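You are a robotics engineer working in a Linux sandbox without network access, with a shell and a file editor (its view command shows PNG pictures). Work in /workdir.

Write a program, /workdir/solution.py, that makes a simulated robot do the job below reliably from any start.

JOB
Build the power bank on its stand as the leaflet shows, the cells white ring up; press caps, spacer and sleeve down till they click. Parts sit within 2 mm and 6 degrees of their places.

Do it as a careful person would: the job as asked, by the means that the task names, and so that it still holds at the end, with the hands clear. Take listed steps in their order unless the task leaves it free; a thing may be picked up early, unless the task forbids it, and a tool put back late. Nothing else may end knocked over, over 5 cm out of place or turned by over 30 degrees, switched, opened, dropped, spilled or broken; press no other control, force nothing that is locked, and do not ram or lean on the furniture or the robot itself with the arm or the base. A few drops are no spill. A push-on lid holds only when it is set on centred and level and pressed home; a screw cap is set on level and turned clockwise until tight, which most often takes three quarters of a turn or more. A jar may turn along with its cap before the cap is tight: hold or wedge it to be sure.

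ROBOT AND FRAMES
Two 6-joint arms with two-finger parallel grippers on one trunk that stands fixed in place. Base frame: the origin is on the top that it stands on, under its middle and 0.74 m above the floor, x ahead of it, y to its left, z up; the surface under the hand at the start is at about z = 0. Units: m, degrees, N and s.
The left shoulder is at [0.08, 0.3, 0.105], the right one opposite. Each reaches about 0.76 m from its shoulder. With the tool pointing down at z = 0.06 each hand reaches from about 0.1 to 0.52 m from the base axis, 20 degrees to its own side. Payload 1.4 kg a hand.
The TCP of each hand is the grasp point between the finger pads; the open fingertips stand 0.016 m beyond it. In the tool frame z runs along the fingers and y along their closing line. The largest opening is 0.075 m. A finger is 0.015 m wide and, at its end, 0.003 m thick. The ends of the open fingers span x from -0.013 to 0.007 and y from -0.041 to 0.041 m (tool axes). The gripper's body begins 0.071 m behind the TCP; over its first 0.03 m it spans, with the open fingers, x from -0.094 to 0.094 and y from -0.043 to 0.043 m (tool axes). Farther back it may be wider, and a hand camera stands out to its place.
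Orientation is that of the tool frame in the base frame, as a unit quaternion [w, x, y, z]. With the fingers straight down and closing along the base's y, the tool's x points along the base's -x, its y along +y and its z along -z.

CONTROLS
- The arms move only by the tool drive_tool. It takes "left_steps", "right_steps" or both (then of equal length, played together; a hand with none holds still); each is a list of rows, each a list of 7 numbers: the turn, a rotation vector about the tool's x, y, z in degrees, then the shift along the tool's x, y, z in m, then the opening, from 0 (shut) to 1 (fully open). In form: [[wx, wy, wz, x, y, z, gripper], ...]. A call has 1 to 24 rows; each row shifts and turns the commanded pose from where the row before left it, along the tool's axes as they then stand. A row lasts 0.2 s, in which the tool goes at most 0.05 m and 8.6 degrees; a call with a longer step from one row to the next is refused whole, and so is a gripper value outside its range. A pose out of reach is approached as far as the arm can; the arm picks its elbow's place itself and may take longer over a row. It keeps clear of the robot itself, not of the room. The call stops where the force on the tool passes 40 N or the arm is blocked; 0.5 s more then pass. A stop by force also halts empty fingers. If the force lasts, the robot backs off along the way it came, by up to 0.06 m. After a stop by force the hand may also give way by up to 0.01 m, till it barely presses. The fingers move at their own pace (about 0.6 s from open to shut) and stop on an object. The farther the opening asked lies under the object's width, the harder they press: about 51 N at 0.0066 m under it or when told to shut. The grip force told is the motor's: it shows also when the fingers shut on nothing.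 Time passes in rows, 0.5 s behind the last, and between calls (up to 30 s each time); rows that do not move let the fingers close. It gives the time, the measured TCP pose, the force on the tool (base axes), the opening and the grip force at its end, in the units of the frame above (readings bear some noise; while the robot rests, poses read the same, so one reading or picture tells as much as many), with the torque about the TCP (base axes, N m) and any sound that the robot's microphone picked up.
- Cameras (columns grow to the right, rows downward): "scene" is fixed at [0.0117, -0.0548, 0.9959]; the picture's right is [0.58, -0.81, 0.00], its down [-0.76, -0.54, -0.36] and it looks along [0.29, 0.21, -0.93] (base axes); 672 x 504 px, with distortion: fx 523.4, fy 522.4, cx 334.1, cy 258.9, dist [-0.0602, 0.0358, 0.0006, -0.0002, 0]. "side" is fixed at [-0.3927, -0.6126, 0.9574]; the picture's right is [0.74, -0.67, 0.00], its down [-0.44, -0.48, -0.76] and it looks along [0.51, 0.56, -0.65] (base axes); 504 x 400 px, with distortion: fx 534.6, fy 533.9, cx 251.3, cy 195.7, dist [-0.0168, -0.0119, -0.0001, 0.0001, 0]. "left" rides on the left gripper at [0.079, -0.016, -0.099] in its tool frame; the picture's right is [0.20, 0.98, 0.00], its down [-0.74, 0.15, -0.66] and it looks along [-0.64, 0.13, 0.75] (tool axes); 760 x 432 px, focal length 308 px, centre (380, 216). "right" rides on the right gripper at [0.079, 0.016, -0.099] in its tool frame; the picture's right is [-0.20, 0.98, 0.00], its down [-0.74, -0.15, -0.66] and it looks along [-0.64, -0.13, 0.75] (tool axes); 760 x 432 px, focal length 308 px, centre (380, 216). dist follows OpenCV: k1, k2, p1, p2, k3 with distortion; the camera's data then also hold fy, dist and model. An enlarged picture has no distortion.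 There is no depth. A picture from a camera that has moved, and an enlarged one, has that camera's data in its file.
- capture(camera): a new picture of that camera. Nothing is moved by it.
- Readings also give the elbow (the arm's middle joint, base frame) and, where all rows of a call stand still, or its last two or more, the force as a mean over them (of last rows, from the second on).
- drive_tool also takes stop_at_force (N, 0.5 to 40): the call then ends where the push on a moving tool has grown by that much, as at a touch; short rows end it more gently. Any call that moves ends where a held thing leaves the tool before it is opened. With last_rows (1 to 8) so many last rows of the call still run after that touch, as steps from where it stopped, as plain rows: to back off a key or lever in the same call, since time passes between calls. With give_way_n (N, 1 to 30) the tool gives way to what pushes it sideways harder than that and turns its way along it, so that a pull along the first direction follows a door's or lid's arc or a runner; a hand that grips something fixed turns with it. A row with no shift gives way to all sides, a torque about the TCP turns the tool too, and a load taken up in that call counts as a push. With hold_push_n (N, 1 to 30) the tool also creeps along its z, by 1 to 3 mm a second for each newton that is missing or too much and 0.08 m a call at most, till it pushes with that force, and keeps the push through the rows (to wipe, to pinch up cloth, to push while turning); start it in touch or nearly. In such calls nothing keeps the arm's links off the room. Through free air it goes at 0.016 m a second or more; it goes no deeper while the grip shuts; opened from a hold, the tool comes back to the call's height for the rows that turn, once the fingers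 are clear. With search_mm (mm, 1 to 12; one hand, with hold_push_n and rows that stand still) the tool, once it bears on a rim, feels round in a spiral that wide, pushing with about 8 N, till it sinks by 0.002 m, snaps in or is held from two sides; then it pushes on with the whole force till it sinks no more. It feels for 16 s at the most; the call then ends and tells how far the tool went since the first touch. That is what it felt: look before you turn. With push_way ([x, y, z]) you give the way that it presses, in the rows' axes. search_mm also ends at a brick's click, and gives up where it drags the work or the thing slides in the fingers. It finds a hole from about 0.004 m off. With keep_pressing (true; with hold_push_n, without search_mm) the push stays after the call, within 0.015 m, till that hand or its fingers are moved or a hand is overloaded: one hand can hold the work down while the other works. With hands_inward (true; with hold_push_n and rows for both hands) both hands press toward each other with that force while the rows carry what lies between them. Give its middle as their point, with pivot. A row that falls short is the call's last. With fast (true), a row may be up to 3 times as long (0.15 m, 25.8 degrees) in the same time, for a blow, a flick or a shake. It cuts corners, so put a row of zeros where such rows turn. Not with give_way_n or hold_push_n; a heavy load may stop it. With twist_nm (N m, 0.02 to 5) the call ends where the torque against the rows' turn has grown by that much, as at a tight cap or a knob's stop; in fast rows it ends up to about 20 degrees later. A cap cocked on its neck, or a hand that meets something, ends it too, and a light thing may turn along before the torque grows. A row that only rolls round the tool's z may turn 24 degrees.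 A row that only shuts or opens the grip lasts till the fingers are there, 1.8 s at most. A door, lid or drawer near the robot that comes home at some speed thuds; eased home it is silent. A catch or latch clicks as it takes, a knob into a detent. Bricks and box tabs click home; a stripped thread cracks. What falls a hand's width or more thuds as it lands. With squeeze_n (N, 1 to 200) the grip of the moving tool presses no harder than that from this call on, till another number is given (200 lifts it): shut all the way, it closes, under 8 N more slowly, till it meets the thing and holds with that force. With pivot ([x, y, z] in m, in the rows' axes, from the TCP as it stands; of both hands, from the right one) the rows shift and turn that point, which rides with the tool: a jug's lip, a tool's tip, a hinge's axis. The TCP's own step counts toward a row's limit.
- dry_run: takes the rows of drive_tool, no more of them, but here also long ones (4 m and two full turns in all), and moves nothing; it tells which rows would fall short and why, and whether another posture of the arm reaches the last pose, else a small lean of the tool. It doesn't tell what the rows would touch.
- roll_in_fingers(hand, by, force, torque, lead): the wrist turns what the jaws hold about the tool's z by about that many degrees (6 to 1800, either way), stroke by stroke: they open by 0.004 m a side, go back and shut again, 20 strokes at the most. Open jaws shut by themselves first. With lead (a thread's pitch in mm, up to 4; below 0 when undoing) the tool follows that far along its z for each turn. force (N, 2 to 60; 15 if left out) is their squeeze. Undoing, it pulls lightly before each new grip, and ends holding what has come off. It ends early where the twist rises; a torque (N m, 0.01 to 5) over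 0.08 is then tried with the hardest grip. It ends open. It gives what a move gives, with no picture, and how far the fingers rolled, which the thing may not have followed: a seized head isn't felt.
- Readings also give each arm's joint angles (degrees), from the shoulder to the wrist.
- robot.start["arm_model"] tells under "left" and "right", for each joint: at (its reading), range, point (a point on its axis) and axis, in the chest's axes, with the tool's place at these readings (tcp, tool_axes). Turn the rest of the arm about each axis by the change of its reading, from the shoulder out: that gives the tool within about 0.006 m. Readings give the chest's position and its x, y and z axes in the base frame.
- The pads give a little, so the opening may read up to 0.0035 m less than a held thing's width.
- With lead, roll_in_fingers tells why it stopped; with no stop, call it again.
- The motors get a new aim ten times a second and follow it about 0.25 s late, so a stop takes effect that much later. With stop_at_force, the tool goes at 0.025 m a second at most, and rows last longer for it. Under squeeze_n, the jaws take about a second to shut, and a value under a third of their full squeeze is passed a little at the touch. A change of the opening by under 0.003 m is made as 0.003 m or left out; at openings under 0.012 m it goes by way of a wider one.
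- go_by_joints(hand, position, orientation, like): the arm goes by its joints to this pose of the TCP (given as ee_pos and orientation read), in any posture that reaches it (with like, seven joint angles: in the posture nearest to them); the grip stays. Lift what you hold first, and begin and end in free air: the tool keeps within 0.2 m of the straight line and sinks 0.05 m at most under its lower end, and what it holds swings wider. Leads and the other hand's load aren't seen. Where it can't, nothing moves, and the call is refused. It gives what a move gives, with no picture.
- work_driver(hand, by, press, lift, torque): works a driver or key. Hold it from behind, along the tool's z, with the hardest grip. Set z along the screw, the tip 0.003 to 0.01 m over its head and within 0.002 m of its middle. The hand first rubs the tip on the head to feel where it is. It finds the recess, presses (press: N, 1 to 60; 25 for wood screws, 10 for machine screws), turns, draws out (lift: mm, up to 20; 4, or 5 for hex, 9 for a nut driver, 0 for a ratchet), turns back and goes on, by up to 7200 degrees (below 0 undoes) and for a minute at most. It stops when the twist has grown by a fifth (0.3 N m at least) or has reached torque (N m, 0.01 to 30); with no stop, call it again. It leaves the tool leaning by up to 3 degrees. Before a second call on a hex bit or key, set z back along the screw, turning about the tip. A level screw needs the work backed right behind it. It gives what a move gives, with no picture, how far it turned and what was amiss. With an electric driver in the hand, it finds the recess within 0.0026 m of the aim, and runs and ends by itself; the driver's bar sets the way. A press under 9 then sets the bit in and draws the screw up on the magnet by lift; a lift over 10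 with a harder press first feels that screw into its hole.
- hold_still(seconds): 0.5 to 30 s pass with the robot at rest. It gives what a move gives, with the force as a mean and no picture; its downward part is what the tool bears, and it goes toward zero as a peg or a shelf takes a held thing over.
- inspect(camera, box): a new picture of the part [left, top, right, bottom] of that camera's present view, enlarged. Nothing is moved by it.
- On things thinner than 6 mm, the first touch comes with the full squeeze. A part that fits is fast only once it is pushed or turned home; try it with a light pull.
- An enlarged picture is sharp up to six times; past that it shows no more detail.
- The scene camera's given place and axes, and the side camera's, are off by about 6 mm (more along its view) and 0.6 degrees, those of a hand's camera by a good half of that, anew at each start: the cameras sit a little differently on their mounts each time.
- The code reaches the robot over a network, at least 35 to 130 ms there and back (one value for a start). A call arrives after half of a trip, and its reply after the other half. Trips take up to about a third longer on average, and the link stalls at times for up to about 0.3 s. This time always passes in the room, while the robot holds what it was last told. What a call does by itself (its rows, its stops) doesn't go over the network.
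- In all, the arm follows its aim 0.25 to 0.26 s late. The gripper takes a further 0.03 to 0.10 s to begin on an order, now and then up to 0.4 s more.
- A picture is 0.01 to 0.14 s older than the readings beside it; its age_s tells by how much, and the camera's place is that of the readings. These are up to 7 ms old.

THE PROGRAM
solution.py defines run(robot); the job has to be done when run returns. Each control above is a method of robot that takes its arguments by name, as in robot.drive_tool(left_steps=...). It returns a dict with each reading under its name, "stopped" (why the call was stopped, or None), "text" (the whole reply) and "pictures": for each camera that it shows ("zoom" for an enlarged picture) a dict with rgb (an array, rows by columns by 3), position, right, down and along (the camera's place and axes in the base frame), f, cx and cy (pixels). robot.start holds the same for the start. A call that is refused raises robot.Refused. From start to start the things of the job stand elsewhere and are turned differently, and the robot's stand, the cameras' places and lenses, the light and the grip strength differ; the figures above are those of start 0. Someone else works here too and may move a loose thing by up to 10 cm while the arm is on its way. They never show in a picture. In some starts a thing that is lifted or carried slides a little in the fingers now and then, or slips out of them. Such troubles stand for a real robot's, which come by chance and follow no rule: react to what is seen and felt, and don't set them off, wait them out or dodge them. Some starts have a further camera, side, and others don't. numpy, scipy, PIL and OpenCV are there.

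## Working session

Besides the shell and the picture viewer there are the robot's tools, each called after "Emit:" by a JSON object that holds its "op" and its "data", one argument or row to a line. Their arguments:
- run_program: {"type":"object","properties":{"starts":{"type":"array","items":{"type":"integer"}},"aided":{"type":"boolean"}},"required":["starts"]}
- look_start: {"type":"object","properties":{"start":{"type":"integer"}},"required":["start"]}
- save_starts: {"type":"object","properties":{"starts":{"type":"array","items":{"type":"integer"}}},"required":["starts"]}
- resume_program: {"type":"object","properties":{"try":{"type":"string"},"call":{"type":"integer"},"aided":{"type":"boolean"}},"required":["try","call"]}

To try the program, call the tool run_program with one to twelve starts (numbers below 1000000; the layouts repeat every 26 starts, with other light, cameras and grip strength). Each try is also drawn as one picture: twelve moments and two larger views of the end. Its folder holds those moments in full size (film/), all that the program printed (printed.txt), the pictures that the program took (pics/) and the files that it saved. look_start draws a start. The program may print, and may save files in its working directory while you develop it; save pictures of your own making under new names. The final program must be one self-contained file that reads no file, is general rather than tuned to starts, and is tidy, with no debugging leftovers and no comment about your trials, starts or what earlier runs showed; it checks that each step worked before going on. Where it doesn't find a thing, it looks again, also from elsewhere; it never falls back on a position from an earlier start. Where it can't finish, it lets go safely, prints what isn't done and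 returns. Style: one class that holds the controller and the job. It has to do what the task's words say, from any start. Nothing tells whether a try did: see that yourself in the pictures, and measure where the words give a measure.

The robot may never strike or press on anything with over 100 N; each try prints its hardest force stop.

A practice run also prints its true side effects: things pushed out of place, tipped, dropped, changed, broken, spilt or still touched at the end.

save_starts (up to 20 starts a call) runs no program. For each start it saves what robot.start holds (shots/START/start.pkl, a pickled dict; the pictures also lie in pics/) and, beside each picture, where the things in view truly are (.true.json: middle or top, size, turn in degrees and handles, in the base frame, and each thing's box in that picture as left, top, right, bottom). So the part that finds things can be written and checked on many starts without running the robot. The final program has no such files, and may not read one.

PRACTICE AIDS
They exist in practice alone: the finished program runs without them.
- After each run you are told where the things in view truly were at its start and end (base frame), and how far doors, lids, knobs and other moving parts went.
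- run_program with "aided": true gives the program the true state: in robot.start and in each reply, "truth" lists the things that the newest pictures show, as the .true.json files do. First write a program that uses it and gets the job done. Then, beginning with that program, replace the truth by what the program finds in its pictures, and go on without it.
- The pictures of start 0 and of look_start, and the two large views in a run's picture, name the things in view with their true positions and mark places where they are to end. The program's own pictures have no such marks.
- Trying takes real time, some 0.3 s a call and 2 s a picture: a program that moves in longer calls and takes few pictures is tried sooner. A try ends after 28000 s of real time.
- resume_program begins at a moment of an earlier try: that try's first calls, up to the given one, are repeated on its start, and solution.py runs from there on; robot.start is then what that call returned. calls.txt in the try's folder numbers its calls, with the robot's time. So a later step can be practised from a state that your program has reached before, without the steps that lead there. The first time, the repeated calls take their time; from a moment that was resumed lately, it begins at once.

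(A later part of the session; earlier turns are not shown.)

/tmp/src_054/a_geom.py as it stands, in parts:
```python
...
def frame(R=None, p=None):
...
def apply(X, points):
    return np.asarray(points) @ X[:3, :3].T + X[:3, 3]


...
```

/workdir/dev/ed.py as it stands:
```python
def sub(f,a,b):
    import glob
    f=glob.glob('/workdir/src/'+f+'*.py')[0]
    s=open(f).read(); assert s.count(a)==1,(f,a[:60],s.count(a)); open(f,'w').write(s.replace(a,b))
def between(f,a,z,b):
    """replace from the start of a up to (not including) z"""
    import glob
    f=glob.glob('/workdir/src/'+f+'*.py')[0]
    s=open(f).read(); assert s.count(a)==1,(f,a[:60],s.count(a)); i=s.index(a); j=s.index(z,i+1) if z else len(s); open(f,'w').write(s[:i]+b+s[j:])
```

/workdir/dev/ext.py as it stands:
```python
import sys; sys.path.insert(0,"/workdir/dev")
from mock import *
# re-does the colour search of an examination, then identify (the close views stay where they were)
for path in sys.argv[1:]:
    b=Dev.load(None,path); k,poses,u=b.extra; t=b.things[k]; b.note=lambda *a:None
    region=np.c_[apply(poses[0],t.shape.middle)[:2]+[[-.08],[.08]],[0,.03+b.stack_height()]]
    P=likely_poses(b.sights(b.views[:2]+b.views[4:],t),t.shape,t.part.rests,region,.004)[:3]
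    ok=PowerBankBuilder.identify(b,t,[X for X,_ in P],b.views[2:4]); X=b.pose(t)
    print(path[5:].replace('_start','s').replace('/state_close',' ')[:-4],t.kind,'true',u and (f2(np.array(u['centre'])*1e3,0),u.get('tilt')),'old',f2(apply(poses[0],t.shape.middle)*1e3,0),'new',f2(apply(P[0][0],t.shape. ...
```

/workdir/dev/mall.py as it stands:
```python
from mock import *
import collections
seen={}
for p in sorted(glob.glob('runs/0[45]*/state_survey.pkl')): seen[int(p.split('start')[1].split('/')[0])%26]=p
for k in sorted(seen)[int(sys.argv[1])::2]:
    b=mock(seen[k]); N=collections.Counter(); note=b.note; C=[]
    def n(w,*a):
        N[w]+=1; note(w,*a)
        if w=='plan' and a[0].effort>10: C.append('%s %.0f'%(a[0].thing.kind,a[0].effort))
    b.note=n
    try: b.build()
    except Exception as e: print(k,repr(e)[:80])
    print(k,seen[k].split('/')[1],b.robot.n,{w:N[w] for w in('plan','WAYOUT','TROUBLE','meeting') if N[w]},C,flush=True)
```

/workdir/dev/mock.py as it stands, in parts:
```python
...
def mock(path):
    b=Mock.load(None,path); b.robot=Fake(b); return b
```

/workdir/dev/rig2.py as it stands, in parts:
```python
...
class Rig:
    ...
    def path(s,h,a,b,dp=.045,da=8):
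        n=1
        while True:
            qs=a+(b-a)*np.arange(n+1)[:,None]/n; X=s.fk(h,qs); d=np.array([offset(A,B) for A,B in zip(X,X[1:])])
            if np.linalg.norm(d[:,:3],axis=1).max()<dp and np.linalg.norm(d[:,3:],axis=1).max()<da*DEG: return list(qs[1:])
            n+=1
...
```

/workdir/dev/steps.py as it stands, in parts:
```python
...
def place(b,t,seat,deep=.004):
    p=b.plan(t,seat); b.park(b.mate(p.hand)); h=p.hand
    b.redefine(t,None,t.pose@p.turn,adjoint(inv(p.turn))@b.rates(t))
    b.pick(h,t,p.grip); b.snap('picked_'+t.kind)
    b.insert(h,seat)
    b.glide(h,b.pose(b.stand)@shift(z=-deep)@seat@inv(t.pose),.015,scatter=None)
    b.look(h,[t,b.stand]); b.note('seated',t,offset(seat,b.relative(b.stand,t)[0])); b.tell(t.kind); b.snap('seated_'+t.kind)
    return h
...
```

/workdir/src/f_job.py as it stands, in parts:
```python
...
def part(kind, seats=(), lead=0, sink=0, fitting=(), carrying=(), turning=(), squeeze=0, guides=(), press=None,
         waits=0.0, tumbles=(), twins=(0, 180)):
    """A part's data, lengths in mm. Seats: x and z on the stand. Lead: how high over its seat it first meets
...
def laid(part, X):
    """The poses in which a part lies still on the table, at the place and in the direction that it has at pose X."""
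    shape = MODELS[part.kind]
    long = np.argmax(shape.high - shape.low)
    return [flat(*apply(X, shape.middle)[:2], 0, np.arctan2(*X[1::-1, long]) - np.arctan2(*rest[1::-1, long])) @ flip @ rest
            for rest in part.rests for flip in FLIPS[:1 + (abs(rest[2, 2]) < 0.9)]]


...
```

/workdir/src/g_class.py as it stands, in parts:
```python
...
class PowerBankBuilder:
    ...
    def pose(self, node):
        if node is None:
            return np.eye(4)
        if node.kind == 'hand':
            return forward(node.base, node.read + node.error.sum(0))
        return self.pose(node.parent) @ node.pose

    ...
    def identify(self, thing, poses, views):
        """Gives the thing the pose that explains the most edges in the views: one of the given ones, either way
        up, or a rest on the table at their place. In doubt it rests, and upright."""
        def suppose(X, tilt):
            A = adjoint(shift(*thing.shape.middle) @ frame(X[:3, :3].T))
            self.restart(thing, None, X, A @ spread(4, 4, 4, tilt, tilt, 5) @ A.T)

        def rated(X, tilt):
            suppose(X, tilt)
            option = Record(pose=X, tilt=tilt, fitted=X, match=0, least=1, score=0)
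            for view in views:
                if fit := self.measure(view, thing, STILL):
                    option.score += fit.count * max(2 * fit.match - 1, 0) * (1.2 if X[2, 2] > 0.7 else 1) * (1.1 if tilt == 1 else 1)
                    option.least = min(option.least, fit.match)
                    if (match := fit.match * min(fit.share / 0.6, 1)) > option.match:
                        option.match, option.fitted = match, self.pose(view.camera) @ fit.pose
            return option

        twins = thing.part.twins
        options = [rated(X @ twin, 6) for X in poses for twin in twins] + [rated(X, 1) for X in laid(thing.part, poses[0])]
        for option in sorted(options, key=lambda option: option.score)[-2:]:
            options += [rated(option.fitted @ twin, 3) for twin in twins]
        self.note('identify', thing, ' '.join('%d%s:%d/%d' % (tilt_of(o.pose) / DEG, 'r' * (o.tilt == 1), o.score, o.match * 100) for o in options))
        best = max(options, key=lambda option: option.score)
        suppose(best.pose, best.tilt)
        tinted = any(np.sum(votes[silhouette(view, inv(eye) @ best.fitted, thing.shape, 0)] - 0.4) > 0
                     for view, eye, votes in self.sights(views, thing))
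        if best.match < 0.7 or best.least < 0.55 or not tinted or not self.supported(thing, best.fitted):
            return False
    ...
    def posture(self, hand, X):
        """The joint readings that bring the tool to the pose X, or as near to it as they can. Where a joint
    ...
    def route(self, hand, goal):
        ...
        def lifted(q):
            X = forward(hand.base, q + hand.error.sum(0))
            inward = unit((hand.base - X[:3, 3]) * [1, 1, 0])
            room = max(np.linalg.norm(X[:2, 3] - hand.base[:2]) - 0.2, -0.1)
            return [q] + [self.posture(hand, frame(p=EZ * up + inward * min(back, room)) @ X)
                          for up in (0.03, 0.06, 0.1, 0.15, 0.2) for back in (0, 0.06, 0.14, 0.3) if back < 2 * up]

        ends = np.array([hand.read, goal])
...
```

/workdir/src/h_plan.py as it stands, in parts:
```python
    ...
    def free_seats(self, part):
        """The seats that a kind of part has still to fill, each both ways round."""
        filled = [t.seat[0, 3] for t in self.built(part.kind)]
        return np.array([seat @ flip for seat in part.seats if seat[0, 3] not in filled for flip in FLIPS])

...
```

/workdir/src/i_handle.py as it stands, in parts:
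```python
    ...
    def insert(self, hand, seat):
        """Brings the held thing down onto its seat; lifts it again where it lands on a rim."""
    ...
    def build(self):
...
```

View /workdir/v/a.png

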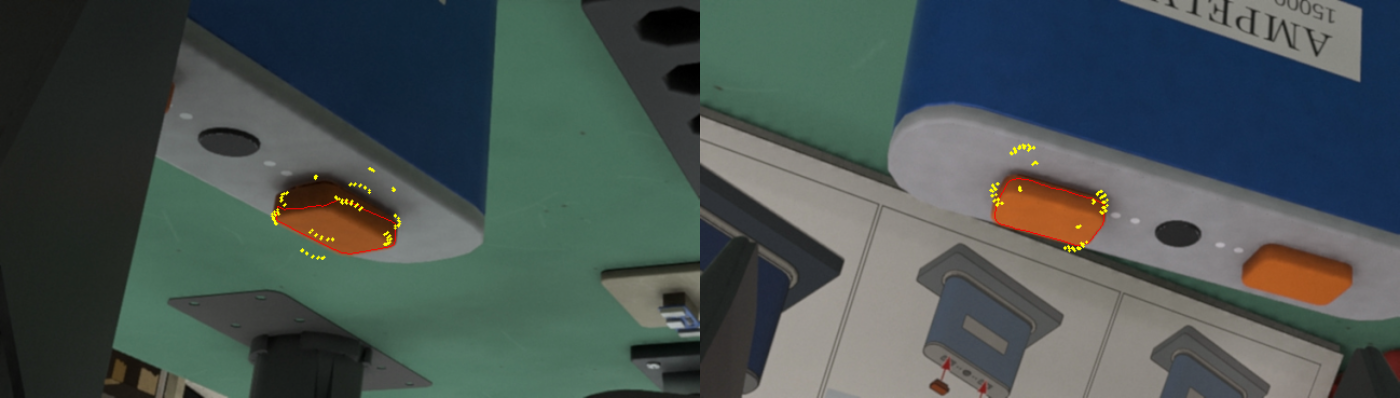

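```bash
cd /workdir && export OMP_NUM_THREADS=1 && python3 - <<'E'
import sys; sys.path.insert(0,'dev')
from ed import *
sub('g','''        """Gives the thing the pose that explains the most edges in the views: one of the given ones, either way
        up, or a rest on the table at their place. In doubt it rests, and upright."""''','''        """Gives the thing the pose that explains the most edges in the views: one of the given ones, either way
        up, or a rest on the table or on a seat at their place. In doubt it rests, and upright."""''')
sub('g','''        twins = thing.part.twins
        options = [rated(X @ twin, 6) for X in poses for twin in twins] + [rated(X, 1) for X in laid(thing.part, poses[0])]
''','''        twins, seats = thing.part.twins, [self.pose(self.stand) @ seat for seat in self.free_seats(thing.part)[::2]]
        rests = laid(thing.part, poses[0]) + [X for X in seats if np.linalg.norm(apply(X - poses[0], thing.shape.middle)) < 0.015]
        options = [rated(X @ twin, 6) for X in poses for twin in twins] + [rated(X, 1) for X in rests]
''')
E
sed -n '/^def apply/,/^def /p' src/a_geom.py; (python3 dev/ext.py runs/054_start85/state_close{1363,931,1409}.pkl &  python3 dev/ext.py runs/054_start81/state_close{378,476,693}.pkl; wait); time (python3 dev/mall.py 0 > /tmp/m0.txt & python3 dev/mall.py 1 > /tmp/m1.txt; wait); cat /tmp/m0.txt /tmp/m1.txt | cut -c1-170
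```

```text
def apply(X, points):
    return np.asarray(points) @ X[:3, :3].T + X[:3, 3]


def nudge(X, d):
054s85 1363 dust cap true ('[324 135 110]', 0) old [321 141 108] new [321 139 108] 0.44 True [322 141 108] 1
054s81 378 cell true ('[344 16 55]', 0) old [343 8 58] new [342 8 61] 0.26 True [340 11 54] 1
054s81 476 cell true ('[344 17 55]', 0) old [343 11 60] new [343 10 63] 0.24 True [341 11 52] 1
054s81 693 cell true ('[323 20 55]', 0) old [321 14 58] new [327 13 59] 0.18 True [320 15 53] 0
054s85 931 board true ('[326 162 95]', 0) old [326 166 87] new [323 163 91] 0.43 True [321 167 94] 0
054s85 1409 dust cap true ('[232 101 5]', 58) old [228 104 5] new [228 103 4] 0.59 True [227 105 5] 58
0 048_start52 305 {'plan': 15} ['bridge 11']
dust cap: the left arm was stopped: out of reach
dust cap: the left arm is blocked
2 AttributeError("'Fake' object has no attribute 'capture'")
2 054_start80 318 {'plan': 13, 'TROUBLE': 2} []
4 054_start82 321 {'plan': 15} []
6 054_start84 342 {'plan': 14} []
8 054_start86 326 {'plan': 14} []
10 054_start88 301 {'plan': 14} []
12 054_start90 317 {'plan': 14} []
14 054_start92 331 {'plan': 15} []
16 048_start42 315 {'plan': 14} []
19 AttributeError("'Fake' object has no attribute 'capture'")
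19 053_start71 158 {'plan': 8} []
21 053_start73 307 {'plan': 15} []
23 048_start49 324 {'plan': 16} []
25 053_start77 339 {'plan': 15} []
1 048_start53 334 {'plan': 14} []
3 054_start81 294 {'plan': 14} []
5 AttributeError("'Fake' object has no attribute 'capture'")
5 052_start83 304 {'plan': 14, 'WAYOUT': 1} ['dust cap 30']
7 054_start85 305 {'plan': 15} []
9 054_start87 342 {'plan': 14} []
11 054_start89 322 {'plan': 14} []
13 054_start91 331 {'plan': 14} []
top cap: the left arm was stopped: out of reach
15 AttributeError("'Fake' object has no attribute 'capture'")
15 053_start67 254 {'plan': 12, 'TROUBLE': 1} []
18 048_start44 353 {'plan': 15} []
20 053_start72 315 {'plan': 14} []
cell: the cell does not go in
22 AttributeError("'Fake' object has no attribute 'capture'")
22 053_start74 193 {'plan': 8, 'TROUBLE': 1} []
24 046_start24 339 {'plan': 16} []
real	2m3.167s
user	3m50.462s
sys	0m1.052s
```

```bash
cd /workdir && export OMP_NUM_THREADS=1 && cat > /tmp/t6.py <<'E'
import sys; sys.path.insert(0,'/workdir/dev')
from mock import *
b=mock(f'runs/{sys.argv[1]}/state_survey.pkl')
try: b.build()
except Exception as e: print(repr(e))
E
for r in 054_start80 053_start67 053_start74; do python3 /tmp/t6.py $r >/dev/null; echo == $r; grep -vE "observe|allow" /tmp/mock.log | grep -B7 -m1 TROUBLE | cut -c1-160; grep PLAN /tmp/mock.log | tail -1; done
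```

```text
== 054_start80
298 lowered [-0.41 0.23 -0.18 -0.08 -0.07 0.01]
299 width dust cap 12.00
300    mv l 6 t448 d [0.0 -2.6 -4.0 6.7 0.0 0.0] miss [-0.00 0.03 0.03 0.05 -0.00 -0.00] F [-0.2 0.4 -0.5]
300 route left 0.0 [-26 -9 44 -144 -56 -64 3 -20 25]
OUT OF REACH [79.19 -17.34 -21.02 202.88 -49.52 -96.36]
OUT OF REACH [-114.47 -32.97 -26.96 92.00 62.28 66.77]
302    mv l 101 t453 d [28.8 -11.4 -19.3 17.8 -15.4 -111.5] miss [-28.80 11.36 19.25 -17.80 15.41 111.53] F [-0.2 0.4 -0.5]
302 TROUBLE the left arm was stopped: out of reach
293 PLAN dust cap [195 270 -0] tilt 0 left w12 skew [0 0] tip [0 0 6] lean -10 roll 0 cost 3.9 seat -26/1
== 053_start67
239    mv l 6 t291 d [0.0 1.5 2.6 -4.1 -0.0 -0.0] miss [-0.03 0.02 -0.02 -0.03 0.03 0.05] F [-0.4 1.2 -0.5]
239 lowered [-0.18 0.22 -0.03 -0.05 -0.00 0.08]
240 width top cap 29.40
241    mv l 6 t293 d [0.0 -2.3 -4.3 6.7 -0.0 0.0] miss [-0.00 0.03 0.04 0.03 0.00 -0.00] F [-0.4 1.2 -0.5]
241 route left 0.0 [33 -14 46 144 -44 -58 6 -11 17]
OUT OF REACH [-70.40 -19.54 -23.15 206.08 59.08 113.19]
244    mv l 105 t303 d [-26.7 3.2 -29.3 25.8 0.1 51.5] miss [13.84 -3.23 8.92 -21.40 -3.39 -73.46] F [-0.4 1.2 -0.5]
244 TROUBLE the left arm was stopped: out of reach
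233 PLAN top cap [185 409 0] tilt 0 left w29 skew [0 0] tip [0 0 4] lean -0 roll -0 cost 0.2 seat 0/-1
== 053_start74
175    mv l 18 t272 d [6.4 -15.7 18.1 -3.6 0.4 6.5] miss [-0.01 -0.03 0.02 -0.04 0.03 0.01] F [0.6 0.8 -0.8]
176 align cell [0.16 -0.12 -0.00 -0.07 -0.07 -0.02] 0.20
177    mv l 8 t273 d [0.0 4.8 0.0 0.0 0.0 0.0] miss [0.00 0.00 0.00 0.00 0.00 0.00] F [0.6 0.8 -0.8]
177 misfit cell [-1.0 2.5 15.7 2.3 0.9 -0.0] F [-0.8]
178 misfit cell [-1.6 4.0 13.1 3.5 1.5 -0.0] F [-0.8]
179 misfit cell [-1.6 4.0 13.1 3.5 1.5 -0.0] F [-0.8]
180    mv l 5 t275 d [0.0 -0.4 -5.0 5.3 0.0 0.0] miss [-0.00 0.06 -0.03 0.06 -0.00 -0.00] F [0.6 0.8 -0.8]
180 TROUBLE the cell does not go in
142 PLAN cell [492 69 -0] tilt 0 left w18 skew [0 0] tip [-1 0 50] lean -10 roll 0 cost 3.4 seat -42/1
```

```bash
cd /workdir && export OMP_NUM_THREADS=1 && python3 - <<'E'
import sys; sys.path.insert(0,'dev')
from ed import *
sub('g','''            return [q] + [self.posture(hand, frame(p=EZ * up + inward * min(back, room)) @ X)
                          for up in (0.03, 0.06, 0.1, 0.15, 0.2) for back in (0, 0.06, 0.14, 0.3) if back < 2 * up]
''','''            stops = [self.posture(hand, frame(p=EZ * up + inward * min(back, room)) @ X)
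                     for up in (0.03, 0.06, 0.1, 0.15, 0.2) for back in (0, 0.06, 0.14, 0.3) if back < 2 * up]
            return [q] + [stop for stop in stops if abs(stop[0] - q[0]) < 50 * DEG]
''')
E
for r in 054_start80 053_start67; do python3 /tmp/t6.py $r; echo == $r; grep -c TROUBLE /tmp/mock.log; grep route /tmp/mock.log | awk '$4<0' | cut -c1-100; done; grep -h "route" runs/05*/log.txt | tr -d '[]' | awk '{if (($5-$8>100||$8-$5>100) && ($8>130||$8<-130|| $5>130 || $5<-130)) print}' | head -5; rm -rf /tmp/src_055; cp -r src /tmp/src_055; cat solution.py
```

```text
== 054_start80
0
293 route left -3.2 [-24 -25 17 -25 -10 42 -25 -10 42]
300 route left -3.5 [-24 -17 14 3 -20 25 3 -20 25]
== 053_start67
0
241 route left -2.7 [34 -9 19 6 -11 17 6 -11 17]
341 route left -42.2 -76 17 -6 144 -71 -58 -77 18 -6
import sys; sys.path.insert(0,'/workdir/dev')
from dbg import *
def run(robot):
    Camp(robot).run()
```

Emit:
{"op": "run_program", "data": {
  "starts": [109,93,94,95,96,97,98,99,100,101,102,103],
  "aided": true
}}

```text
start 109: the program ran to its end; ended at 1496 s after 935 calls; force stops 0; side effects: none; picture: runs/055_start109/film.png
truly, at the start (base frame, m): steel assembly stand middle [0.318, 0.335, 0.009], turned -91.0 degrees; copper contact plate middle [0.286, 0.569, 0.015], turned -87.0 degrees; purple round cell middle [0.171, 0.199, 0.033], turned -99.0 degrees; purple round cell middle [0.305, 0.218, 0.033], turned 109.0 degrees; purple round cell middle [0.231, 0.149, 0.033], turned 70.0 degrees; purple round cell middle [0.312, 0.041, 0.033], turned 33.0 degrees; purple round cell middle [0.438, 0.341, 0.033], turned -170.0 degrees; red cell bridge middle [0.097, 0.527, 0.008], turned 76.0 degrees; green charger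 board middle [0.397, 0.576, 0.018], turned -87.0 degrees; black foot cap middle [0.23, 0.566, 0.018], turned -87.0 degrees; white cell spacer middle [0.158, 0.018, 0.011], turned -1.0 degrees; blue metal sleeve middle [0.474, 0.081, 0.015], turned 163.0 degrees; grey top cap middle [0.167, 0.395, 0.004], turned 63.0 degrees; orange dust cap middle [0.239, 0.377, 0.005], turned -22.0 degrees; orange dust cap middle [0.123, 0.267, 0.005], turned 173.0 degrees; teal phone back middle [0.324, -0.19, 0.031], turned -90.0 degrees
truly, at the end (base frame, m): steel assembly stand middle [0.318, 0.335, 0.009], turned -91.0 degrees; purple round cell middle [0.319, 0.377, 0.055], turned -82.0 degrees; purple round cell middle [0.317, 0.293, 0.055], turned 130.0 degrees; purple round cell middle [0.317, 0.314, 0.055], turned 80.0 degrees; purple round cell middle [0.318, 0.335, 0.055], turned -32.0 degrees; purple round cell middle [0.318, 0.356, 0.055], turned 100.0 degrees; red cell bridge middle [0.318, 0.335, 0.087], turned 89.0 degrees; green charger board middle [0.391, 0.389, 0.006], turned 102.0 degrees; black foot cap middle [0.318, 0.335, 0.019], turned -91.0 degrees; white cell spacer middle [0.318, 0.335, 0.032], turned 89.0 degrees; blue metal sleeve middle [0.474, 0.081, 0.015], turned 163.0 degrees; grey top cap middle [0.167, 0.395, 0.004], turned 63.0 degrees; orange dust cap middle [0.239, 0.377, 0.005], turned -22.0 degrees; orange dust cap middle [0.123, 0.267, 0.005], turned 173.0 degrees; long parts board middle [0.314, 0.571, 0.007], turned -87.0 degrees; teal phone back middle [0.324, -0.19, 0.031], turned -90.0 degrees
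cell: injected drop
cell: the cell has left its seat
cell: the cell was not taken over
cell: the cell does not go in
board: the left arm was stopped: stopped in row 11 (left hand): the held thing left the tool; the commanded pose is now the measured one
board: the board is not where it was
board: no board is in sight
board: the board is not where it was
board: the board was not gripped well
board: the board is not where it was
board: the left arm was stopped: stopped in row 8 (left hand): the held thing left the tool; the commanded pose is now the measured one
Giving up: the board could not be fitted.
Not fitted: board, sleeve, top cap, dust cap.

start 93: the program ran to its end; ended at 809 s after 489 calls; force stops 0; side effects: none; picture: runs/055_start93/film.png
truly, at the start (base frame, m): steel assembly stand middle [0.336, 0.365, 0.009], turned -88.0 degrees; copper contact plate middle [0.295, 0.535, 0.015], turned -90.0 degrees; purple round cell middle [0.249, 0.339, 0.033], turned -53.0 degrees; purple round cell middle [0.419, 0.155, 0.033], turned 44.0 degrees; purple round cell middle [0.213, 0.297, 0.033], turned -76.0 degrees; purple round cell middle [0.417, 0.345, 0.033], turned 153.0 degrees; purple round cell middle [0.179, 0.137, 0.033], turned -27.0 degrees; red cell bridge middle [0.087, 0.548, 0.008], turned -58.0 degrees; green charger board middle [0.407, 0.535, 0.018], turned -90.0 degrees; black foot cap middle [0.239, 0.535, 0.018], turned -90.0 degrees; white cell spacer middle [0.15, 0.221, 0.011], turned 16.0 degrees; blue metal sleeve middle [0.446, 0.042, 0.015], turned -91.0 degrees; grey top cap middle [0.176, 0.408, 0.004], turned 170.0 degrees; orange dust cap middle [0.448, 0.254, 0.005], turned 22.0 degrees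; orange dust cap middle [0.289, 0.142, 0.005], turned 78.0 degrees; teal phone back middle [0.324, -0.19, 0.031], turned -90.0 degrees
truly, at the end (base frame, m): steel assembly stand middle [0.336, 0.365, 0.009], turned -88.0 degrees; copper contact plate middle [0.336, 0.365, 0.021], turned -89.0 degrees; purple round cell middle [0.254, 0.306, 0.009], turned 84.0 degrees; purple round cell middle [0.416, 0.156, 0.033], turned 44.0 degrees; purple round cell middle [0.213, 0.297, 0.033], turned -76.0 degrees; purple round cell middle [0.437, 0.352, 0.009], turned 56.0 degrees; purple round cell middle [0.179, 0.137, 0.033], turned -27.0 degrees; red cell bridge middle [0.087, 0.548, 0.008], turned -58.0 degrees; green charger board middle [0.407, 0.535, 0.018], turned -90.0 degrees; black foot cap middle [0.336, 0.365, 0.019], turned -88.0 degrees; white cell spacer middle [0.393, 0.136, 0.011], turned 82.0 degrees; blue metal sleeve middle [0.428, -0.044, 0.015], turned -95.0 degrees; grey top cap middle [0.176, 0.408, 0.004], turned 170.0 degrees; orange dust cap middle [0.448, 0.254, 0.005], turned 22.0 degrees; orange dust cap middle [0.289, 0.142, 0.005], turned 78.0 degrees; black cell holder middle [0.354, 0.155, 0.008], turned -90.0 degrees
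spacer: injected drop
spacer: the left fingers have landed on something
spacer: the left fingers have landed on something
spacer: the spacer is not where it was
spacer: the spacer is not where it was
spacer: a place cannot be seen from close by
spacer: the left fingers have landed on something
spacer: the spacer is not where it was
spacer: the left fingers have landed on something
spacer: the left fingers have landed on something
spacer: the left fingers have landed on something
Giving up: the spacer could not be fitted.
Not fitted: spacer, cell, bridge, board, sleeve, top cap, dust cap.

start 94: the program ran to its end; ended at 933 s after 522 calls; force stops 0; side effects: none; picture: runs/055_start94/film.png
truly, at the start (base frame, m): steel assembly stand middle [0.304, 0.161, 0.009], turned 86.0 degrees; copper contact plate middle [0.255, 0.384, 0.015], turned -103.0 degrees; purple round cell middle [0.381, 0.106, 0.033], turned -54.0 degrees; purple round cell middle [0.182, -0.1, 0.033], turned 134.0 degrees; purple round cell middle [0.392, 0.027, 0.033], turned -114.0 degrees; purple round cell middle [0.225, 0.063, 0.033], turned -160.0 degrees; purple round cell middle [0.152, 0.043, 0.033], turned 115.0 degrees; red cell bridge middle [0.436, 0.208, 0.008], turned 132.0 degrees; green charger board middle [0.364, 0.359, 0.018], turned -103.0 degrees; black foot cap middle [0.2, 0.396, 0.018], turned -103.0 degrees; white cell spacer middle [0.184, 0.127, 0.011], turned 1.0 degrees; blue metal sleeve middle [0.466, -0.094, 0.015], turned -67.0 degrees; grey top cap middle [0.248, -0.074, 0.004], turned -81.0 degrees; orange dust cap middle [0.175, 0.172, 0.005], turned -11.0 degrees; orange dust cap middle [0.273, 0.012, 0.005], turned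 151.0 degrees; teal phone back middle [0.324, -0.39, 0.031], turned -90.0 degrees
truly, at the end (base frame, m): steel assembly stand middle [0.304, 0.161, 0.009], turned 86.0 degrees; copper contact plate middle [0.303, 0.161, 0.021], turned 86.0 degrees; purple round cell middle [0.304, 0.162, 0.055], turned -65.0 degrees; purple round cell middle [0.305, 0.182, 0.055], turned 48.0 degrees; purple round cell middle [0.306, 0.203, 0.055], turned 41.0 degrees; purple round cell middle [0.302, 0.141, 0.055], turned -130.0 degrees; purple round cell middle [0.301, 0.12, 0.055], turned 142.0 degrees; red cell bridge middle [0.304, 0.161, 0.087], turned 86.0 degrees; green charger board middle [0.303, 0.161, 0.095], turned -94.0 degrees; black foot cap middle [0.304, 0.161, 0.019], turned 86.0 degrees; white cell spacer middle [0.304, 0.161, 0.032], turned -94.0 degrees; blue metal sleeve middle [0.304, 0.161, 0.062], turned -94.0 degrees; grey top cap middle [0.304, 0.161, 0.105], turned 86.0 degrees; orange dust cap middle [0.306, 0.187, 0.108], turned 86.0 degrees; orange dust cap middle [0.302, 0.136, 0.108], turned 86.0 degrees; long parts board middle [0.282, 0.378, 0.007], turned -103.0 degrees
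cell: injected drop
The power bank is built.

start 95: the program ran to its end; ended at 723 s after 347 calls; force stops 0; side effects: bank spacer is still touched; picture: runs/055_start95/film.png
truly, at the start (base frame, m): steel assembly stand middle [0.316, 0.056, 0.009], turned -85.0 degrees; copper contact plate middle [0.292, 0.254, 0.015], turned -80.0 degrees; purple round cell middle [0.364, -0.271, 0.033], turned 102.0 degrees; purple round cell middle [0.215, -0.145, 0.033], turned 77.0 degrees; purple round cell middle [0.173, -0.006, 0.033], turned -48.0 degrees; purple round cell middle [0.204, -0.066, 0.033], turned 178.0 degrees; purple round cell middle [0.471, -0.191, 0.033], turned -58.0 degrees; red cell bridge middle [0.431, 0.077, 0.008], turned 57.0 degrees; green charger board middle [0.402, 0.275, 0.018], turned -80.0 degrees; black foot cap middle [0.237, 0.244, 0.018], turned -80.0 degrees; white cell spacer middle [0.109, -0.146, 0.011], turned 47.0 degrees; blue metal sleeve middle [0.428, -0.094, 0.015], turned -85.0 degrees; grey top cap middle [0.083, 0.078, 0.004], turned 81.0 degrees; orange dust cap middle [0.132, -0.053, 0.005], turned -57.0 degrees; orange dust cap middle [0.206, 0.057, 0.005], turned -15.0 degrees; long parts board middle [0.319, 0.259, 0.007], turned -80.0 degrees
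truly, at the end (base frame, m): steel assembly stand middle [0.316, 0.056, 0.009], turned -85.0 degrees; copper contact plate middle [0.316, 0.057, 0.021], turned 95.0 degrees; purple round cell middle [0.364, -0.271, 0.033], turned 102.0 degrees; purple round cell middle [0.215, -0.145, 0.033], turned 77.0 degrees; purple round cell middle [0.173, -0.006, 0.033], turned -48.0 degrees; purple round cell middle [0.204, -0.066, 0.033], turned 178.0 degrees; purple round cell middle [0.471, -0.191, 0.033], turned -58.0 degrees; red cell bridge middle [0.431, 0.077, 0.008], turned 57.0 degrees; green charger board middle [0.402, 0.275, 0.018], turned -80.0 degrees; black foot cap middle [0.316, 0.056, 0.019], turned 95.0 degrees; white cell spacer middle [0.315, 0.025, 0.126], turned 139.0 degrees; blue metal sleeve middle [0.428, -0.094, 0.015], turned -85.0 degrees; grey top cap middle [0.083, 0.078, 0.004], turned 81.0 degrees; orange dust cap middle [0.132, -0.053, 0.005], turned -57.0 degrees; orange dust cap middle [0.201, 0.058, 0.005], turned -18.0 degrees; black cell holder middle [0.354, -0.145, 0.008], turned -90.0 degrees
spacer: injected drop
spacer: the spacer was not taken over
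spacer: the spacer was not taken over
spacer: the spacer was not taken over
spacer: the spacer was not taken over
spacer: the spacer was not taken over
spacer: the spacer was not taken over
spacer: the spacer was not taken over
spacer: the spacer was not taken over
spacer: the spacer was not taken over
withdrawing: the spacer was not taken over
withdrawing: the spacer was not taken over
withdrawing: the right arm was stopped: stopped in row 1 (right hand): the arm was blocked (hand on the other arm); the commanded pose is now the measured one
Giving up: the spacer could not be fitted.
Not fitted: spacer, cell, bridge, board, sleeve, top cap, dust cap.

start 96: the program ran to its end; ended at 817 s after 538 calls; force stops 0; side effects: none; picture: runs/055_start96/film.png
truly, at the start (base frame, m): steel assembly stand middle [0.363, 0.243, 0.009], turned -59.0 degrees; copper contact plate middle [0.194, 0.476, 0.015], turned -103.0 degrees; purple round cell middle [0.433, 0.385, 0.033], turned -172.0 degrees; purple round cell middle [0.213, -0.026, 0.033], turned 63.0 degrees; purple round cell middle [0.228, 0.132, 0.033], turned 165.0 degrees; purple round cell middle [0.464, 0.233, 0.033], turned 106.0 degrees; purple round cell middle [0.22, 0.09, 0.033], turned 99.0 degrees; red cell bridge middle [0.28, 0.554, 0.011], turned -103.0 degrees; green charger board middle [0.303, 0.451, 0.018], turned -103.0 degrees; black foot cap middle [0.139, 0.488, 0.018], turned -103.0 degrees; white cell spacer middle [0.175, 0.208, 0.011], turned 127.0 degrees; blue metal sleeve middle [0.443, 0.024, 0.015], turned 87.0 degrees; grey top cap middle [0.278, 0.019, 0.004], turned 79.0 degrees; orange dust cap middle [0.199, 0.014, 0.005], turned -64.0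 degrees; orange dust cap middle [0.387, -0.1, 0.005], turned -19.0 degrees; teal phone back middle [0.324, -0.29, 0.031], turned -90.0 degrees
truly, at the end (base frame, m): steel assembly stand middle [0.363, 0.243, 0.009], turned -59.0 degrees; copper contact plate middle [0.363, 0.243, 0.021], turned 121.0 degrees; purple round cell middle [0.363, 0.243, 0.055], turned 134.0 degrees; purple round cell middle [0.374, 0.225, 0.055], turned 104.0 degrees; purple round cell middle [0.034, 0.051, 0.009], turned -149.0 degrees; purple round cell middle [0.352, 0.26, 0.055], turned -38.0 degrees; purple round cell middle [0.385, 0.207, 0.055], turned 126.0 degrees; red cell bridge middle [0.28, 0.554, 0.011], turned -103.0 degrees; green charger board middle [0.303, 0.451, 0.018], turned -103.0 degrees; black foot cap middle [0.363, 0.243, 0.019], turned 122.0 degrees; white cell spacer middle [0.363, 0.243, 0.032], turned -58.0 degrees; blue metal sleeve middle [0.443, 0.024, 0.015], turned 87.0 degrees; grey top cap middle [0.283, 0.015, 0.004], turned 70.0 degrees; orange dust cap middle [0.199, 0.014, 0.005], turned -64.0 degrees; orange dust cap middle [0.387, -0.1, 0.005], turned -19.0 degrees; teal phone back middle [0.324, -0.29, 0.031], turned -90.0 degrees
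spacer: injected drop
cell: the cell is not where it was let go
cell: injected drop
cell: the left arm would meet the robot
cell: the left arm would meet the robot
cell: the left arm would meet the robot
cell: the left arm would meet the robot
cell: the left arm would meet the robot
cell: the left arm would meet the robot
cell: the right arm would meet the robot
cell: the left arm would meet the robot
Giving up: the cell could not be fitted.
Not fitted: cell, bridge, board, sleeve, top cap, dust cap.

start 97: the program ran to its end; ended at 737 s after 489 calls; force stops 0; side effects: none; picture: runs/055_start97/film.png
truly, at the start (base frame, m): steel assembly stand middle [0.241, 0.49, 0.009], turned -103.0 degrees; copper contact plate middle [0.158, 0.699, 0.015], turned -82.0 degrees; purple round cell middle [0.359, 0.514, 0.033], turned 162.0 degrees; purple round cell middle [0.156, 0.17, 0.033], turned -12.0 degrees; purple round cell middle [0.356, 0.43, 0.033], turned 30.0 degrees; purple round cell middle [0.187, 0.32, 0.033], turned 79.0 degrees; purple round cell middle [0.32, 0.15, 0.033], turned 166.0 degrees; red cell bridge middle [0.097, 0.426, 0.008], turned 1.0 degrees; green charger board middle [0.269, 0.714, 0.018], turned -82.0 degrees; black foot cap middle [0.103, 0.691, 0.018], turned -82.0 degrees; white cell spacer middle [0.402, 0.453, 0.011], turned -91.0 degrees; blue metal sleeve middle [0.378, 0.251, 0.043], turned -94.0 degrees; grey top cap middle [0.11, 0.548, 0.004], turned -31.0 degrees; orange dust cap middle [0.423, 0.192, 0.005], turned -90.0 degrees; orange dust cap middle [0.196, 0.263, 0.005], turned -126.0 degrees; long parts board middle [0.186, 0.702, 0.007], turned -82.0 degrees
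truly, at the end (base frame, m): steel assembly stand middle [0.241, 0.491, 0.009], turned -103.0 degrees; copper contact plate middle [0.241, 0.49, 0.021], turned -103.0 degrees; purple round cell middle [0.236, 0.47, 0.055], turned -46.0 degrees; purple round cell middle [0.241, 0.49, 0.055], turned 73.0 degrees; purple round cell middle [0.246, 0.511, 0.055], turned 179.0 degrees; purple round cell middle [0.231, 0.45, 0.055], turned -160.0 degrees; purple round cell middle [0.251, 0.531, 0.055], turned -57.0 degrees; red cell bridge middle [0.241, 0.491, 0.087], turned 77.0 degrees; green charger board middle [0.241, 0.491, 0.095], turned -103.0 degrees; black foot cap middle [0.241, 0.491, 0.019], turned -103.0 degrees; white cell spacer middle [0.241, 0.491, 0.032], turned -103.0 degrees; blue metal sleeve middle [0.241, 0.491, 0.062], turned -103.0 degrees; grey top cap middle [0.241, 0.491, 0.105], turned -102.0 degrees; orange dust cap middle [0.235, 0.465, 0.108], turned -103.0 degrees; orange dust cap middle [0.247, 0.516, 0.108], turned -103.0 degrees; new socket board middle [0.239, 0.095, 0.015], turned -90.0 degrees
cell: the cell is not where it was
dust cap: the dust cap is not where it was
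The power bank is built.

start 98: the program ran to its end; ended at 845 s after 520 calls; force stops 0; side effects: none; picture: runs/055_start98/film.png
truly, at the start (base frame, m): steel assembly stand middle [0.294, 0.167, 0.009], turned -86.0 degrees; copper contact plate middle [0.311, 0.379, 0.015], turned -88.0 degrees; purple round cell middle [0.452, 0.174, 0.033], turned 5.0 degrees; purple round cell middle [0.42, 0.131, 0.033], turned 148.0 degrees; purple round cell middle [0.272, -0.022, 0.033], turned -119.0 degrees; purple round cell middle [0.303, -0.144, 0.033], turned 120.0 degrees; purple round cell middle [0.441, -0.053, 0.033], turned -107.0 degrees; red cell bridge middle [0.367, 0.381, 0.013], turned -88.0 degrees; green charger board middle [0.423, 0.382, 0.018], turned -88.0 degrees; black foot cap middle [0.255, 0.378, 0.018], turned -88.0 degrees; white cell spacer middle [0.155, 0.262, 0.011], turned -68.0 degrees; blue metal sleeve middle [0.142, 0.038, 0.015], turned 151.0 degrees; grey top cap middle [0.136, -0.114, 0.004], turned -14.0 degrees; orange dust cap middle [0.475, -0.127, 0.005], turned 81.0 degrees; orange dust cap middle [0.255, -0.084, 0.005], turned -149.0 degrees; teal phone back middle [0.324, -0.39, 0.031], turned -90.0 degrees
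truly, at the end (base frame, m): steel assembly stand middle [0.294, 0.167, 0.009], turned -86.0 degrees; copper contact plate middle [0.294, 0.167, 0.021], turned 94.0 degrees; purple round cell middle [0.294, 0.167, 0.055], turned 7.0 degrees; purple round cell middle [0.293, 0.188, 0.055], turned 157.0 degrees; purple round cell middle [0.291, 0.209, 0.055], turned 139.0 degrees; red cell bridge middle [0.294, 0.167, 0.087], turned 94.0 degrees; green charger board middle [0.294, 0.167, 0.095], turned 94.0 degrees; black foot cap middle [0.294, 0.167, 0.019], turned 94.0 degrees; white cell spacer middle [0.294, 0.167, 0.032], turned -86.0 degrees; blue metal sleeve middle [0.294, 0.167, 0.062], turned 94.0 degrees; grey top cap middle [0.294, 0.167, 0.105], turned -86.0 degrees; orange dust cap middle [0.296, 0.141, 0.108], turned 94.0 degrees; orange dust cap middle [0.292, 0.193, 0.108], turned -86.0 degrees; long parts board middle [0.338, 0.38, 0.007], turned -88.0 degrees; teal phone back middle [0.324, -0.39, 0.031], turned -90.0 degrees; new socket board middle [0.289, -0.255, 0.015], turned -90.0 degrees
The cell has slipped out right over its place.
bridge: the left fingers have landed on something
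bridge: injected drop
The power bank is built.

start 99: the program ran to its end; ended at 1294 s after 714 calls; force stops 1, the hardest at 42 N; side effects: none; picture: runs/055_start99/film.png
truly, at the start (base frame, m): steel assembly stand middle [0.232, 0.281, 0.009], turned 172.0 degrees; copper contact plate middle [0.298, 0.466, 0.015], turned -100.0 degrees; purple round cell middle [0.054, 0.069, 0.033], turned 85.0 degrees; purple round cell middle [0.1, -0.079, 0.033], turned 6.0 degrees; purple round cell middle [0.367, 0.304, 0.033], turned 6.0 degrees; purple round cell middle [0.489, 0.0, 0.033], turned -167.0 degrees; purple round cell middle [0.422, 0.188, 0.033], turned -131.0 degrees; red cell bridge middle [0.427, 0.295, 0.008], turned 70.0 degrees; green charger board middle [0.408, 0.448, 0.018], turned -100.0 degrees; black foot cap middle [0.243, 0.476, 0.018], turned -100.0 degrees; white cell spacer middle [0.157, 0.092, 0.011], turned -6.0 degrees; blue metal sleeve middle [0.424, 0.026, 0.043], turned -83.0 degrees; grey top cap middle [0.44, 0.168, 0.004], turned 47.0 degrees; orange dust cap middle [0.18, 0.135, 0.005], turned 46.0 degrees; orange dust cap middle [0.241, -0.032, 0.005], turned -23.0 degrees; teal phone back middle [0.324, -0.29, 0.031], turned -90.0 degrees
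truly, at the end (base frame, m): steel assembly stand middle [0.232, 0.281, 0.009], turned 172.0 degrees; copper contact plate middle [0.231, 0.281, 0.021], turned 172.0 degrees; purple round cell middle [0.054, 0.069, 0.033], turned 85.0 degrees; purple round cell middle [0.1, -0.079, 0.033], turned 6.0 degrees; purple round cell middle [0.367, 0.304, 0.033], turned 6.0 degrees; purple round cell middle [0.489, 0.0, 0.033], turned -167.0 degrees; purple round cell middle [0.422, 0.188, 0.033], turned -131.0 degrees; red cell bridge middle [0.427, 0.295, 0.008], turned 70.0 degrees; green charger board middle [0.408, 0.448, 0.018], turned -100.0 degrees; black foot cap middle [0.232, 0.281, 0.019], turned 172.0 degrees; white cell spacer middle [0.232, 0.281, 0.033], turned -8.0 degrees; blue metal sleeve middle [0.424, 0.026, 0.043], turned -83.0 degrees; grey top cap middle [0.44, 0.168, 0.004], turned 47.0 degrees; orange dust cap middle [0.18, 0.135, 0.005], turned 46.0 degrees; orange dust cap middle [0.241, -0.032, 0.005], turned -23.0 degrees; long parts board middle [0.326, 0.462, 0.007], turned -100.0 degrees
spacer: injected drop
spacer: the spacer is not home
plate: no plate is in sight
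plate: no plate is in sight
plate: no plate is in sight
Giving up: the plate could not be fitted.
Not fitted: plate, spacer, cell, bridge, board, sleeve, top cap, dust cap.

start 100: the program ran to its end; ended at 1219 s after 733 calls; force stops 1, the hardest at 42 N; side effects: none; picture: runs/055_start100/film.png
truly, at the start (base frame, m): steel assembly stand middle [0.206, 0.341, 0.009], turned 94.0 degrees; copper contact plate middle [0.3, 0.552, 0.015], turned -76.0 degrees; purple round cell middle [0.312, 0.286, 0.033], turned -157.0 degrees; purple round cell middle [0.484, 0.066, 0.033], turned 85.0 degrees; purple round cell middle [0.26, 0.212, 0.033], turned -64.0 degrees; purple round cell middle [0.418, 0.43, 0.033], turned -82.0 degrees; purple round cell middle [0.431, 0.266, 0.033], turned 24.0 degrees; red cell bridge middle [0.075, 0.55, 0.008], turned 67.0 degrees; green charger board middle [0.408, 0.578, 0.018], turned -76.0 degrees; black foot cap middle [0.245, 0.539, 0.018], turned -76.0 degrees; white cell spacer middle [0.266, 0.096, 0.011], turned -53.0 degrees; blue metal sleeve middle [0.348, 0.381, 0.015], turned -90.0 degrees; grey top cap middle [0.042, 0.145, 0.004], turned -10.0 degrees; orange dust cap middle [0.087, 0.031, 0.005], turned 30.0 degrees; orange dust cap middle [0.204, -0.008, 0.005], turned -148.0 degrees; teal phone back middle [0.324, -0.19, 0.031], turned -90.0 degrees
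truly, at the end (base frame, m): steel assembly stand middle [0.206, 0.341, 0.009], turned 94.0 degrees; copper contact plate middle [0.206, 0.341, 0.021], turned -86.0 degrees; purple round cell middle [0.203, 0.383, 0.055], turned -79.0 degrees; purple round cell middle [0.209, 0.299, 0.055], turned -41.0 degrees; purple round cell middle [0.204, 0.362, 0.055], turned 49.0 degrees; purple round cell middle [0.207, 0.32, 0.055], turned 90.0 degrees; purple round cell middle [0.206, 0.341, 0.055], turned 141.0 degrees; red cell bridge middle [0.206, 0.341, 0.087], turned 94.0 degrees; green charger board middle [0.206, 0.341, 0.095], turned 94.0 degrees; black foot cap middle [0.206, 0.341, 0.019], turned -86.0 degrees; white cell spacer middle [0.206, 0.341, 0.032], turned -86.0 degrees; blue metal sleeve middle [0.206, 0.341, 0.062], turned 94.0 degrees; grey top cap middle [0.206, 0.341, 0.105], turned 94.0 degrees; orange dust cap middle [0.208, 0.315, 0.108], turned -86.0 degrees; orange dust cap middle [0.204, 0.367, 0.108], turned -86.0 degrees; long parts board middle [0.327, 0.559, 0.007], turned -76.0 degrees
spacer: injected drop
spacer: the spacer is not home
dust cap: injected drop
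dust cap: the dust cap is not where it was
dust cap: the dust cap was not gripped well
The power bank is built.

start 101: the program ran to its end; ended at 1561 s after 957 calls; force stops 0; side effects: none; picture: runs/055_start101/film.png
truly, at the start (base frame, m): steel assembly stand middle [0.315, 0.148, 0.009], turned 98.0 degrees; copper contact plate middle [0.259, 0.344, 0.015], turned -85.0 degrees; purple round cell middle [0.235, -0.059, 0.033], turned -90.0 degrees; purple round cell middle [0.138, -0.085, 0.033], turned 78.0 degrees; purple round cell middle [0.141, -0.131, 0.033], turned -151.0 degrees; purple round cell middle [0.464, -0.19, 0.033], turned 124.0 degrees; purple round cell middle [0.474, -0.108, 0.033], turned -23.0 degrees; red cell bridge middle [0.111, 0.169, 0.008], turned -175.0 degrees; green charger board middle [0.371, 0.354, 0.018], turned -85.0 degrees; black foot cap middle [0.203, 0.339, 0.018], turned -85.0 degrees; white cell spacer middle [0.472, 0.197, 0.011], turned 93.0 degrees; blue metal sleeve middle [0.42, -0.038, 0.043], turned -90.0 degrees; grey top cap middle [0.098, 0.089, 0.004], turned 10.0 degrees; orange dust cap middle [0.423, 0.18, 0.005], turned -18.0 degrees; orange dust cap middle [0.429, 0.091, 0.005], turned -43.0 degrees; teal phone back middle [0.324, -0.39, 0.031], turned -90.0 degrees
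truly, at the end (base frame, m): steel assembly stand middle [0.317, 0.148, 0.009], turned 96.0 degrees; copper contact plate middle [0.317, 0.148, 0.021], turned -83.0 degrees; purple round cell middle [0.319, 0.127, 0.055], turned -8.0 degrees; purple round cell middle [0.321, 0.106, 0.055], turned 26.0 degrees; purple round cell middle [0.317, 0.148, 0.055], turned 101.0 degrees; red cell bridge middle [0.317, 0.148, 0.087], turned 96.0 degrees; green charger board middle [0.317, 0.148, 0.095], turned 96.0 degrees; black foot cap middle [0.317, 0.148, 0.019], turned 96.0 degrees; white cell spacer middle [0.317, 0.148, 0.032], turned 96.0 degrees; blue metal sleeve middle [0.317, 0.148, 0.062], turned -84.0 degrees; grey top cap middle [0.317, 0.148, 0.105], turned 96.0 degrees; orange dust cap middle [0.314, 0.174, 0.108], turned -85.0 degrees; orange dust cap middle [0.32, 0.122, 0.108], turned -85.0 degrees; long parts board middle [0.286, 0.352, 0.007], turned -87.0 degrees; teal phone back middle [0.324, -0.39, 0.031], turned -90.0 degrees; new socket board middle [0.289, -0.255, 0.015], turned -90.0 degrees
foot cap: injected drop
foot cap: the left fingers have landed on something
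foot cap: the foot cap was not gripped well
foot cap: the foot cap was not gripped well
spacer: injected drop
spacer: the spacer is not home
board: injected drop
dust cap: injected drop
dust cap: the dust cap was not gripped well
The power bank is built.

start 102: the program ran to its end; ended at 1109 s after 685 calls; force stops 0; side effects: none; picture: runs/055_start102/film.png
truly, at the start (base frame, m): steel assembly stand middle [0.404, 0.04, 0.009], turned 24.0 degrees; copper contact plate middle [0.295, 0.282, 0.015], turned -90.0 degrees; purple round cell middle [0.411, -0.31, 0.033], turned -80.0 degrees; purple round cell middle [0.262, 0.126, 0.033], turned -52.0 degrees; purple round cell middle [0.484, -0.252, 0.033], turned -3.0 degrees; purple round cell middle [0.286, -0.207, 0.033], turned -118.0 degrees; purple round cell middle [0.212, -0.057, 0.033], turned 90.0 degrees; red cell bridge middle [0.157, 0.112, 0.008], turned -149.0 degrees; green charger board middle [0.407, 0.283, 0.018], turned -90.0 degrees; black foot cap middle [0.239, 0.282, 0.018], turned -90.0 degrees; white cell spacer middle [0.179, -0.246, 0.011], turned 169.0 degrees; blue metal sleeve middle [0.441, -0.136, 0.043], turned -93.0 degrees; grey top cap middle [0.226, -0.005, 0.004], turned 171.0 degrees; orange dust cap middle [0.189, -0.316, 0.005], turned -86.0 degrees; orange dust cap middle [0.274, -0.067, 0.005], turned 21.0 degrees; long parts board middle [0.323, 0.283, 0.007], turned -90.0 degrees
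truly, at the end (base frame, m): steel assembly stand middle [0.404, 0.04, 0.009], turned 24.0 degrees; copper contact plate middle [0.404, 0.04, 0.021], turned 23.0 degrees; purple round cell middle [0.442, 0.056, 0.055], turned -137.0 degrees; purple round cell middle [0.365, 0.023, 0.055], turned -70.0 degrees; purple round cell middle [0.423, 0.048, 0.055], turned 43.0 degrees; purple round cell middle [0.404, 0.04, 0.055], turned -2.0 degrees; purple round cell middle [0.384, 0.031, 0.055], turned 113.0 degrees; red cell bridge middle [0.404, 0.04, 0.087], turned -156.0 degrees; green charger board middle [0.404, 0.04, 0.095], turned -156.0 degrees; black foot cap middle [0.404, 0.04, 0.019], turned -157.0 degrees; white cell spacer middle [0.404, 0.04, 0.032], turned -156.0 degrees; blue metal sleeve middle [0.404, 0.04, 0.062], turned -156.0 degrees; grey top cap middle [0.404, 0.04, 0.105], turned -156.0 degrees; orange dust cap middle [0.428, 0.05, 0.108], turned -156.0 degrees; orange dust cap middle [0.38, 0.029, 0.108], turned 24.0 degrees; long parts board middle [0.323, 0.283, 0.007], turned -90.0 degrees
plate: injected drop
cell: the cell is not where it was let go
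bridge: injected drop
The sleeve has slipped out right over its place.
sleeve: the sleeve is not home
The power bank is built.

start 103: the program ran to its end; ended at 895 s after 434 calls; force stops 0; side effects: bank spacer is still touched; picture: runs/055_start103/film.png
truly, at the start (base frame, m): steel assembly stand middle [0.264, 0.1, 0.009], turned -90.0 degrees; copper contact plate middle [0.259, 0.317, 0.015], turned -96.0 degrees; purple round cell middle [0.393, 0.065, 0.033], turned 36.0 degrees; purple round cell middle [0.185, -0.212, 0.033], turned 161.0 degrees; purple round cell middle [0.331, 0.035, 0.033], turned 92.0 degrees; purple round cell middle [0.377, -0.138, 0.033], turned -107.0 degrees; purple round cell middle [0.14, 0.103, 0.033], turned 151.0 degrees; red cell bridge middle [0.386, 0.164, 0.008], turned -126.0 degrees; green charger board middle [0.37, 0.304, 0.018], turned -96.0 degrees; black foot cap middle [0.203, 0.323, 0.018], turned -96.0 degrees; white cell spacer middle [0.06, -0.145, 0.011], turned -60.0 degrees; blue metal sleeve middle [0.186, -0.119, 0.015], turned 176.0 degrees; grey top cap middle [0.058, 0.141, 0.004], turned -67.0 degrees; orange dust cap middle [0.266, -0.211, 0.005], turned 62.0 degrees; orange dust cap middle [0.21, -0.011, 0.005], turned -109.0 degrees; red parts bin middle [0.544, 0.397, 0.063], turned -94.0 degrees
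truly, at the end (base frame, m): steel assembly stand middle [0.264, 0.1, 0.009], turned -90.0 degrees; copper contact plate middle [0.264, 0.1, 0.021], turned -90.0 degrees; purple round cell middle [0.393, 0.065, 0.033], turned 36.0 degrees; purple round cell middle [0.185, -0.212, 0.033], turned 161.0 degrees; purple round cell middle [0.331, 0.035, 0.033], turned 92.0 degrees; purple round cell middle [0.377, -0.138, 0.033], turned -107.0 degrees; purple round cell middle [0.14, 0.103, 0.033], turned 151.0 degrees; red cell bridge middle [0.386, 0.164, 0.008], turned -126.0 degrees; green charger board middle [0.37, 0.304, 0.018], turned -96.0 degrees; black foot cap middle [0.264, 0.1, 0.019], turned 90.0 degrees; white cell spacer middle [0.298, 0.067, 0.175], turned -29.0 degrees; blue metal sleeve middle [0.186, -0.119, 0.015], turned 176.0 degrees; grey top cap middle [0.058, 0.141, 0.004], turned -67.0 degrees; orange dust cap middle [0.266, -0.211, 0.005], turned 62.0 degrees; orange dust cap middle [0.21, -0.011, 0.005], turned -109.0 degrees; long parts board middle [0.286, 0.314, 0.007], turned -96.0 degrees
plate: injected drop
spacer: injected drop
spacer: the spacer was not taken over
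spacer: the spacer was not taken over
spacer: the spacer was not taken over
spacer: the spacer was not taken over
spacer: the spacer was not taken over
spacer: the spacer was not taken over
spacer: the spacer was not taken over
spacer: the spacer was not taken over
spacer: the spacer was not taken over
withdrawing: the spacer was not taken over
withdrawing: the spacer was not taken over
withdrawing: the spacer was not taken over
Giving up: the spacer could not be fitted.
Not fitted: spacer, cell, bridge, board, sleeve, top cap, dust cap.
```

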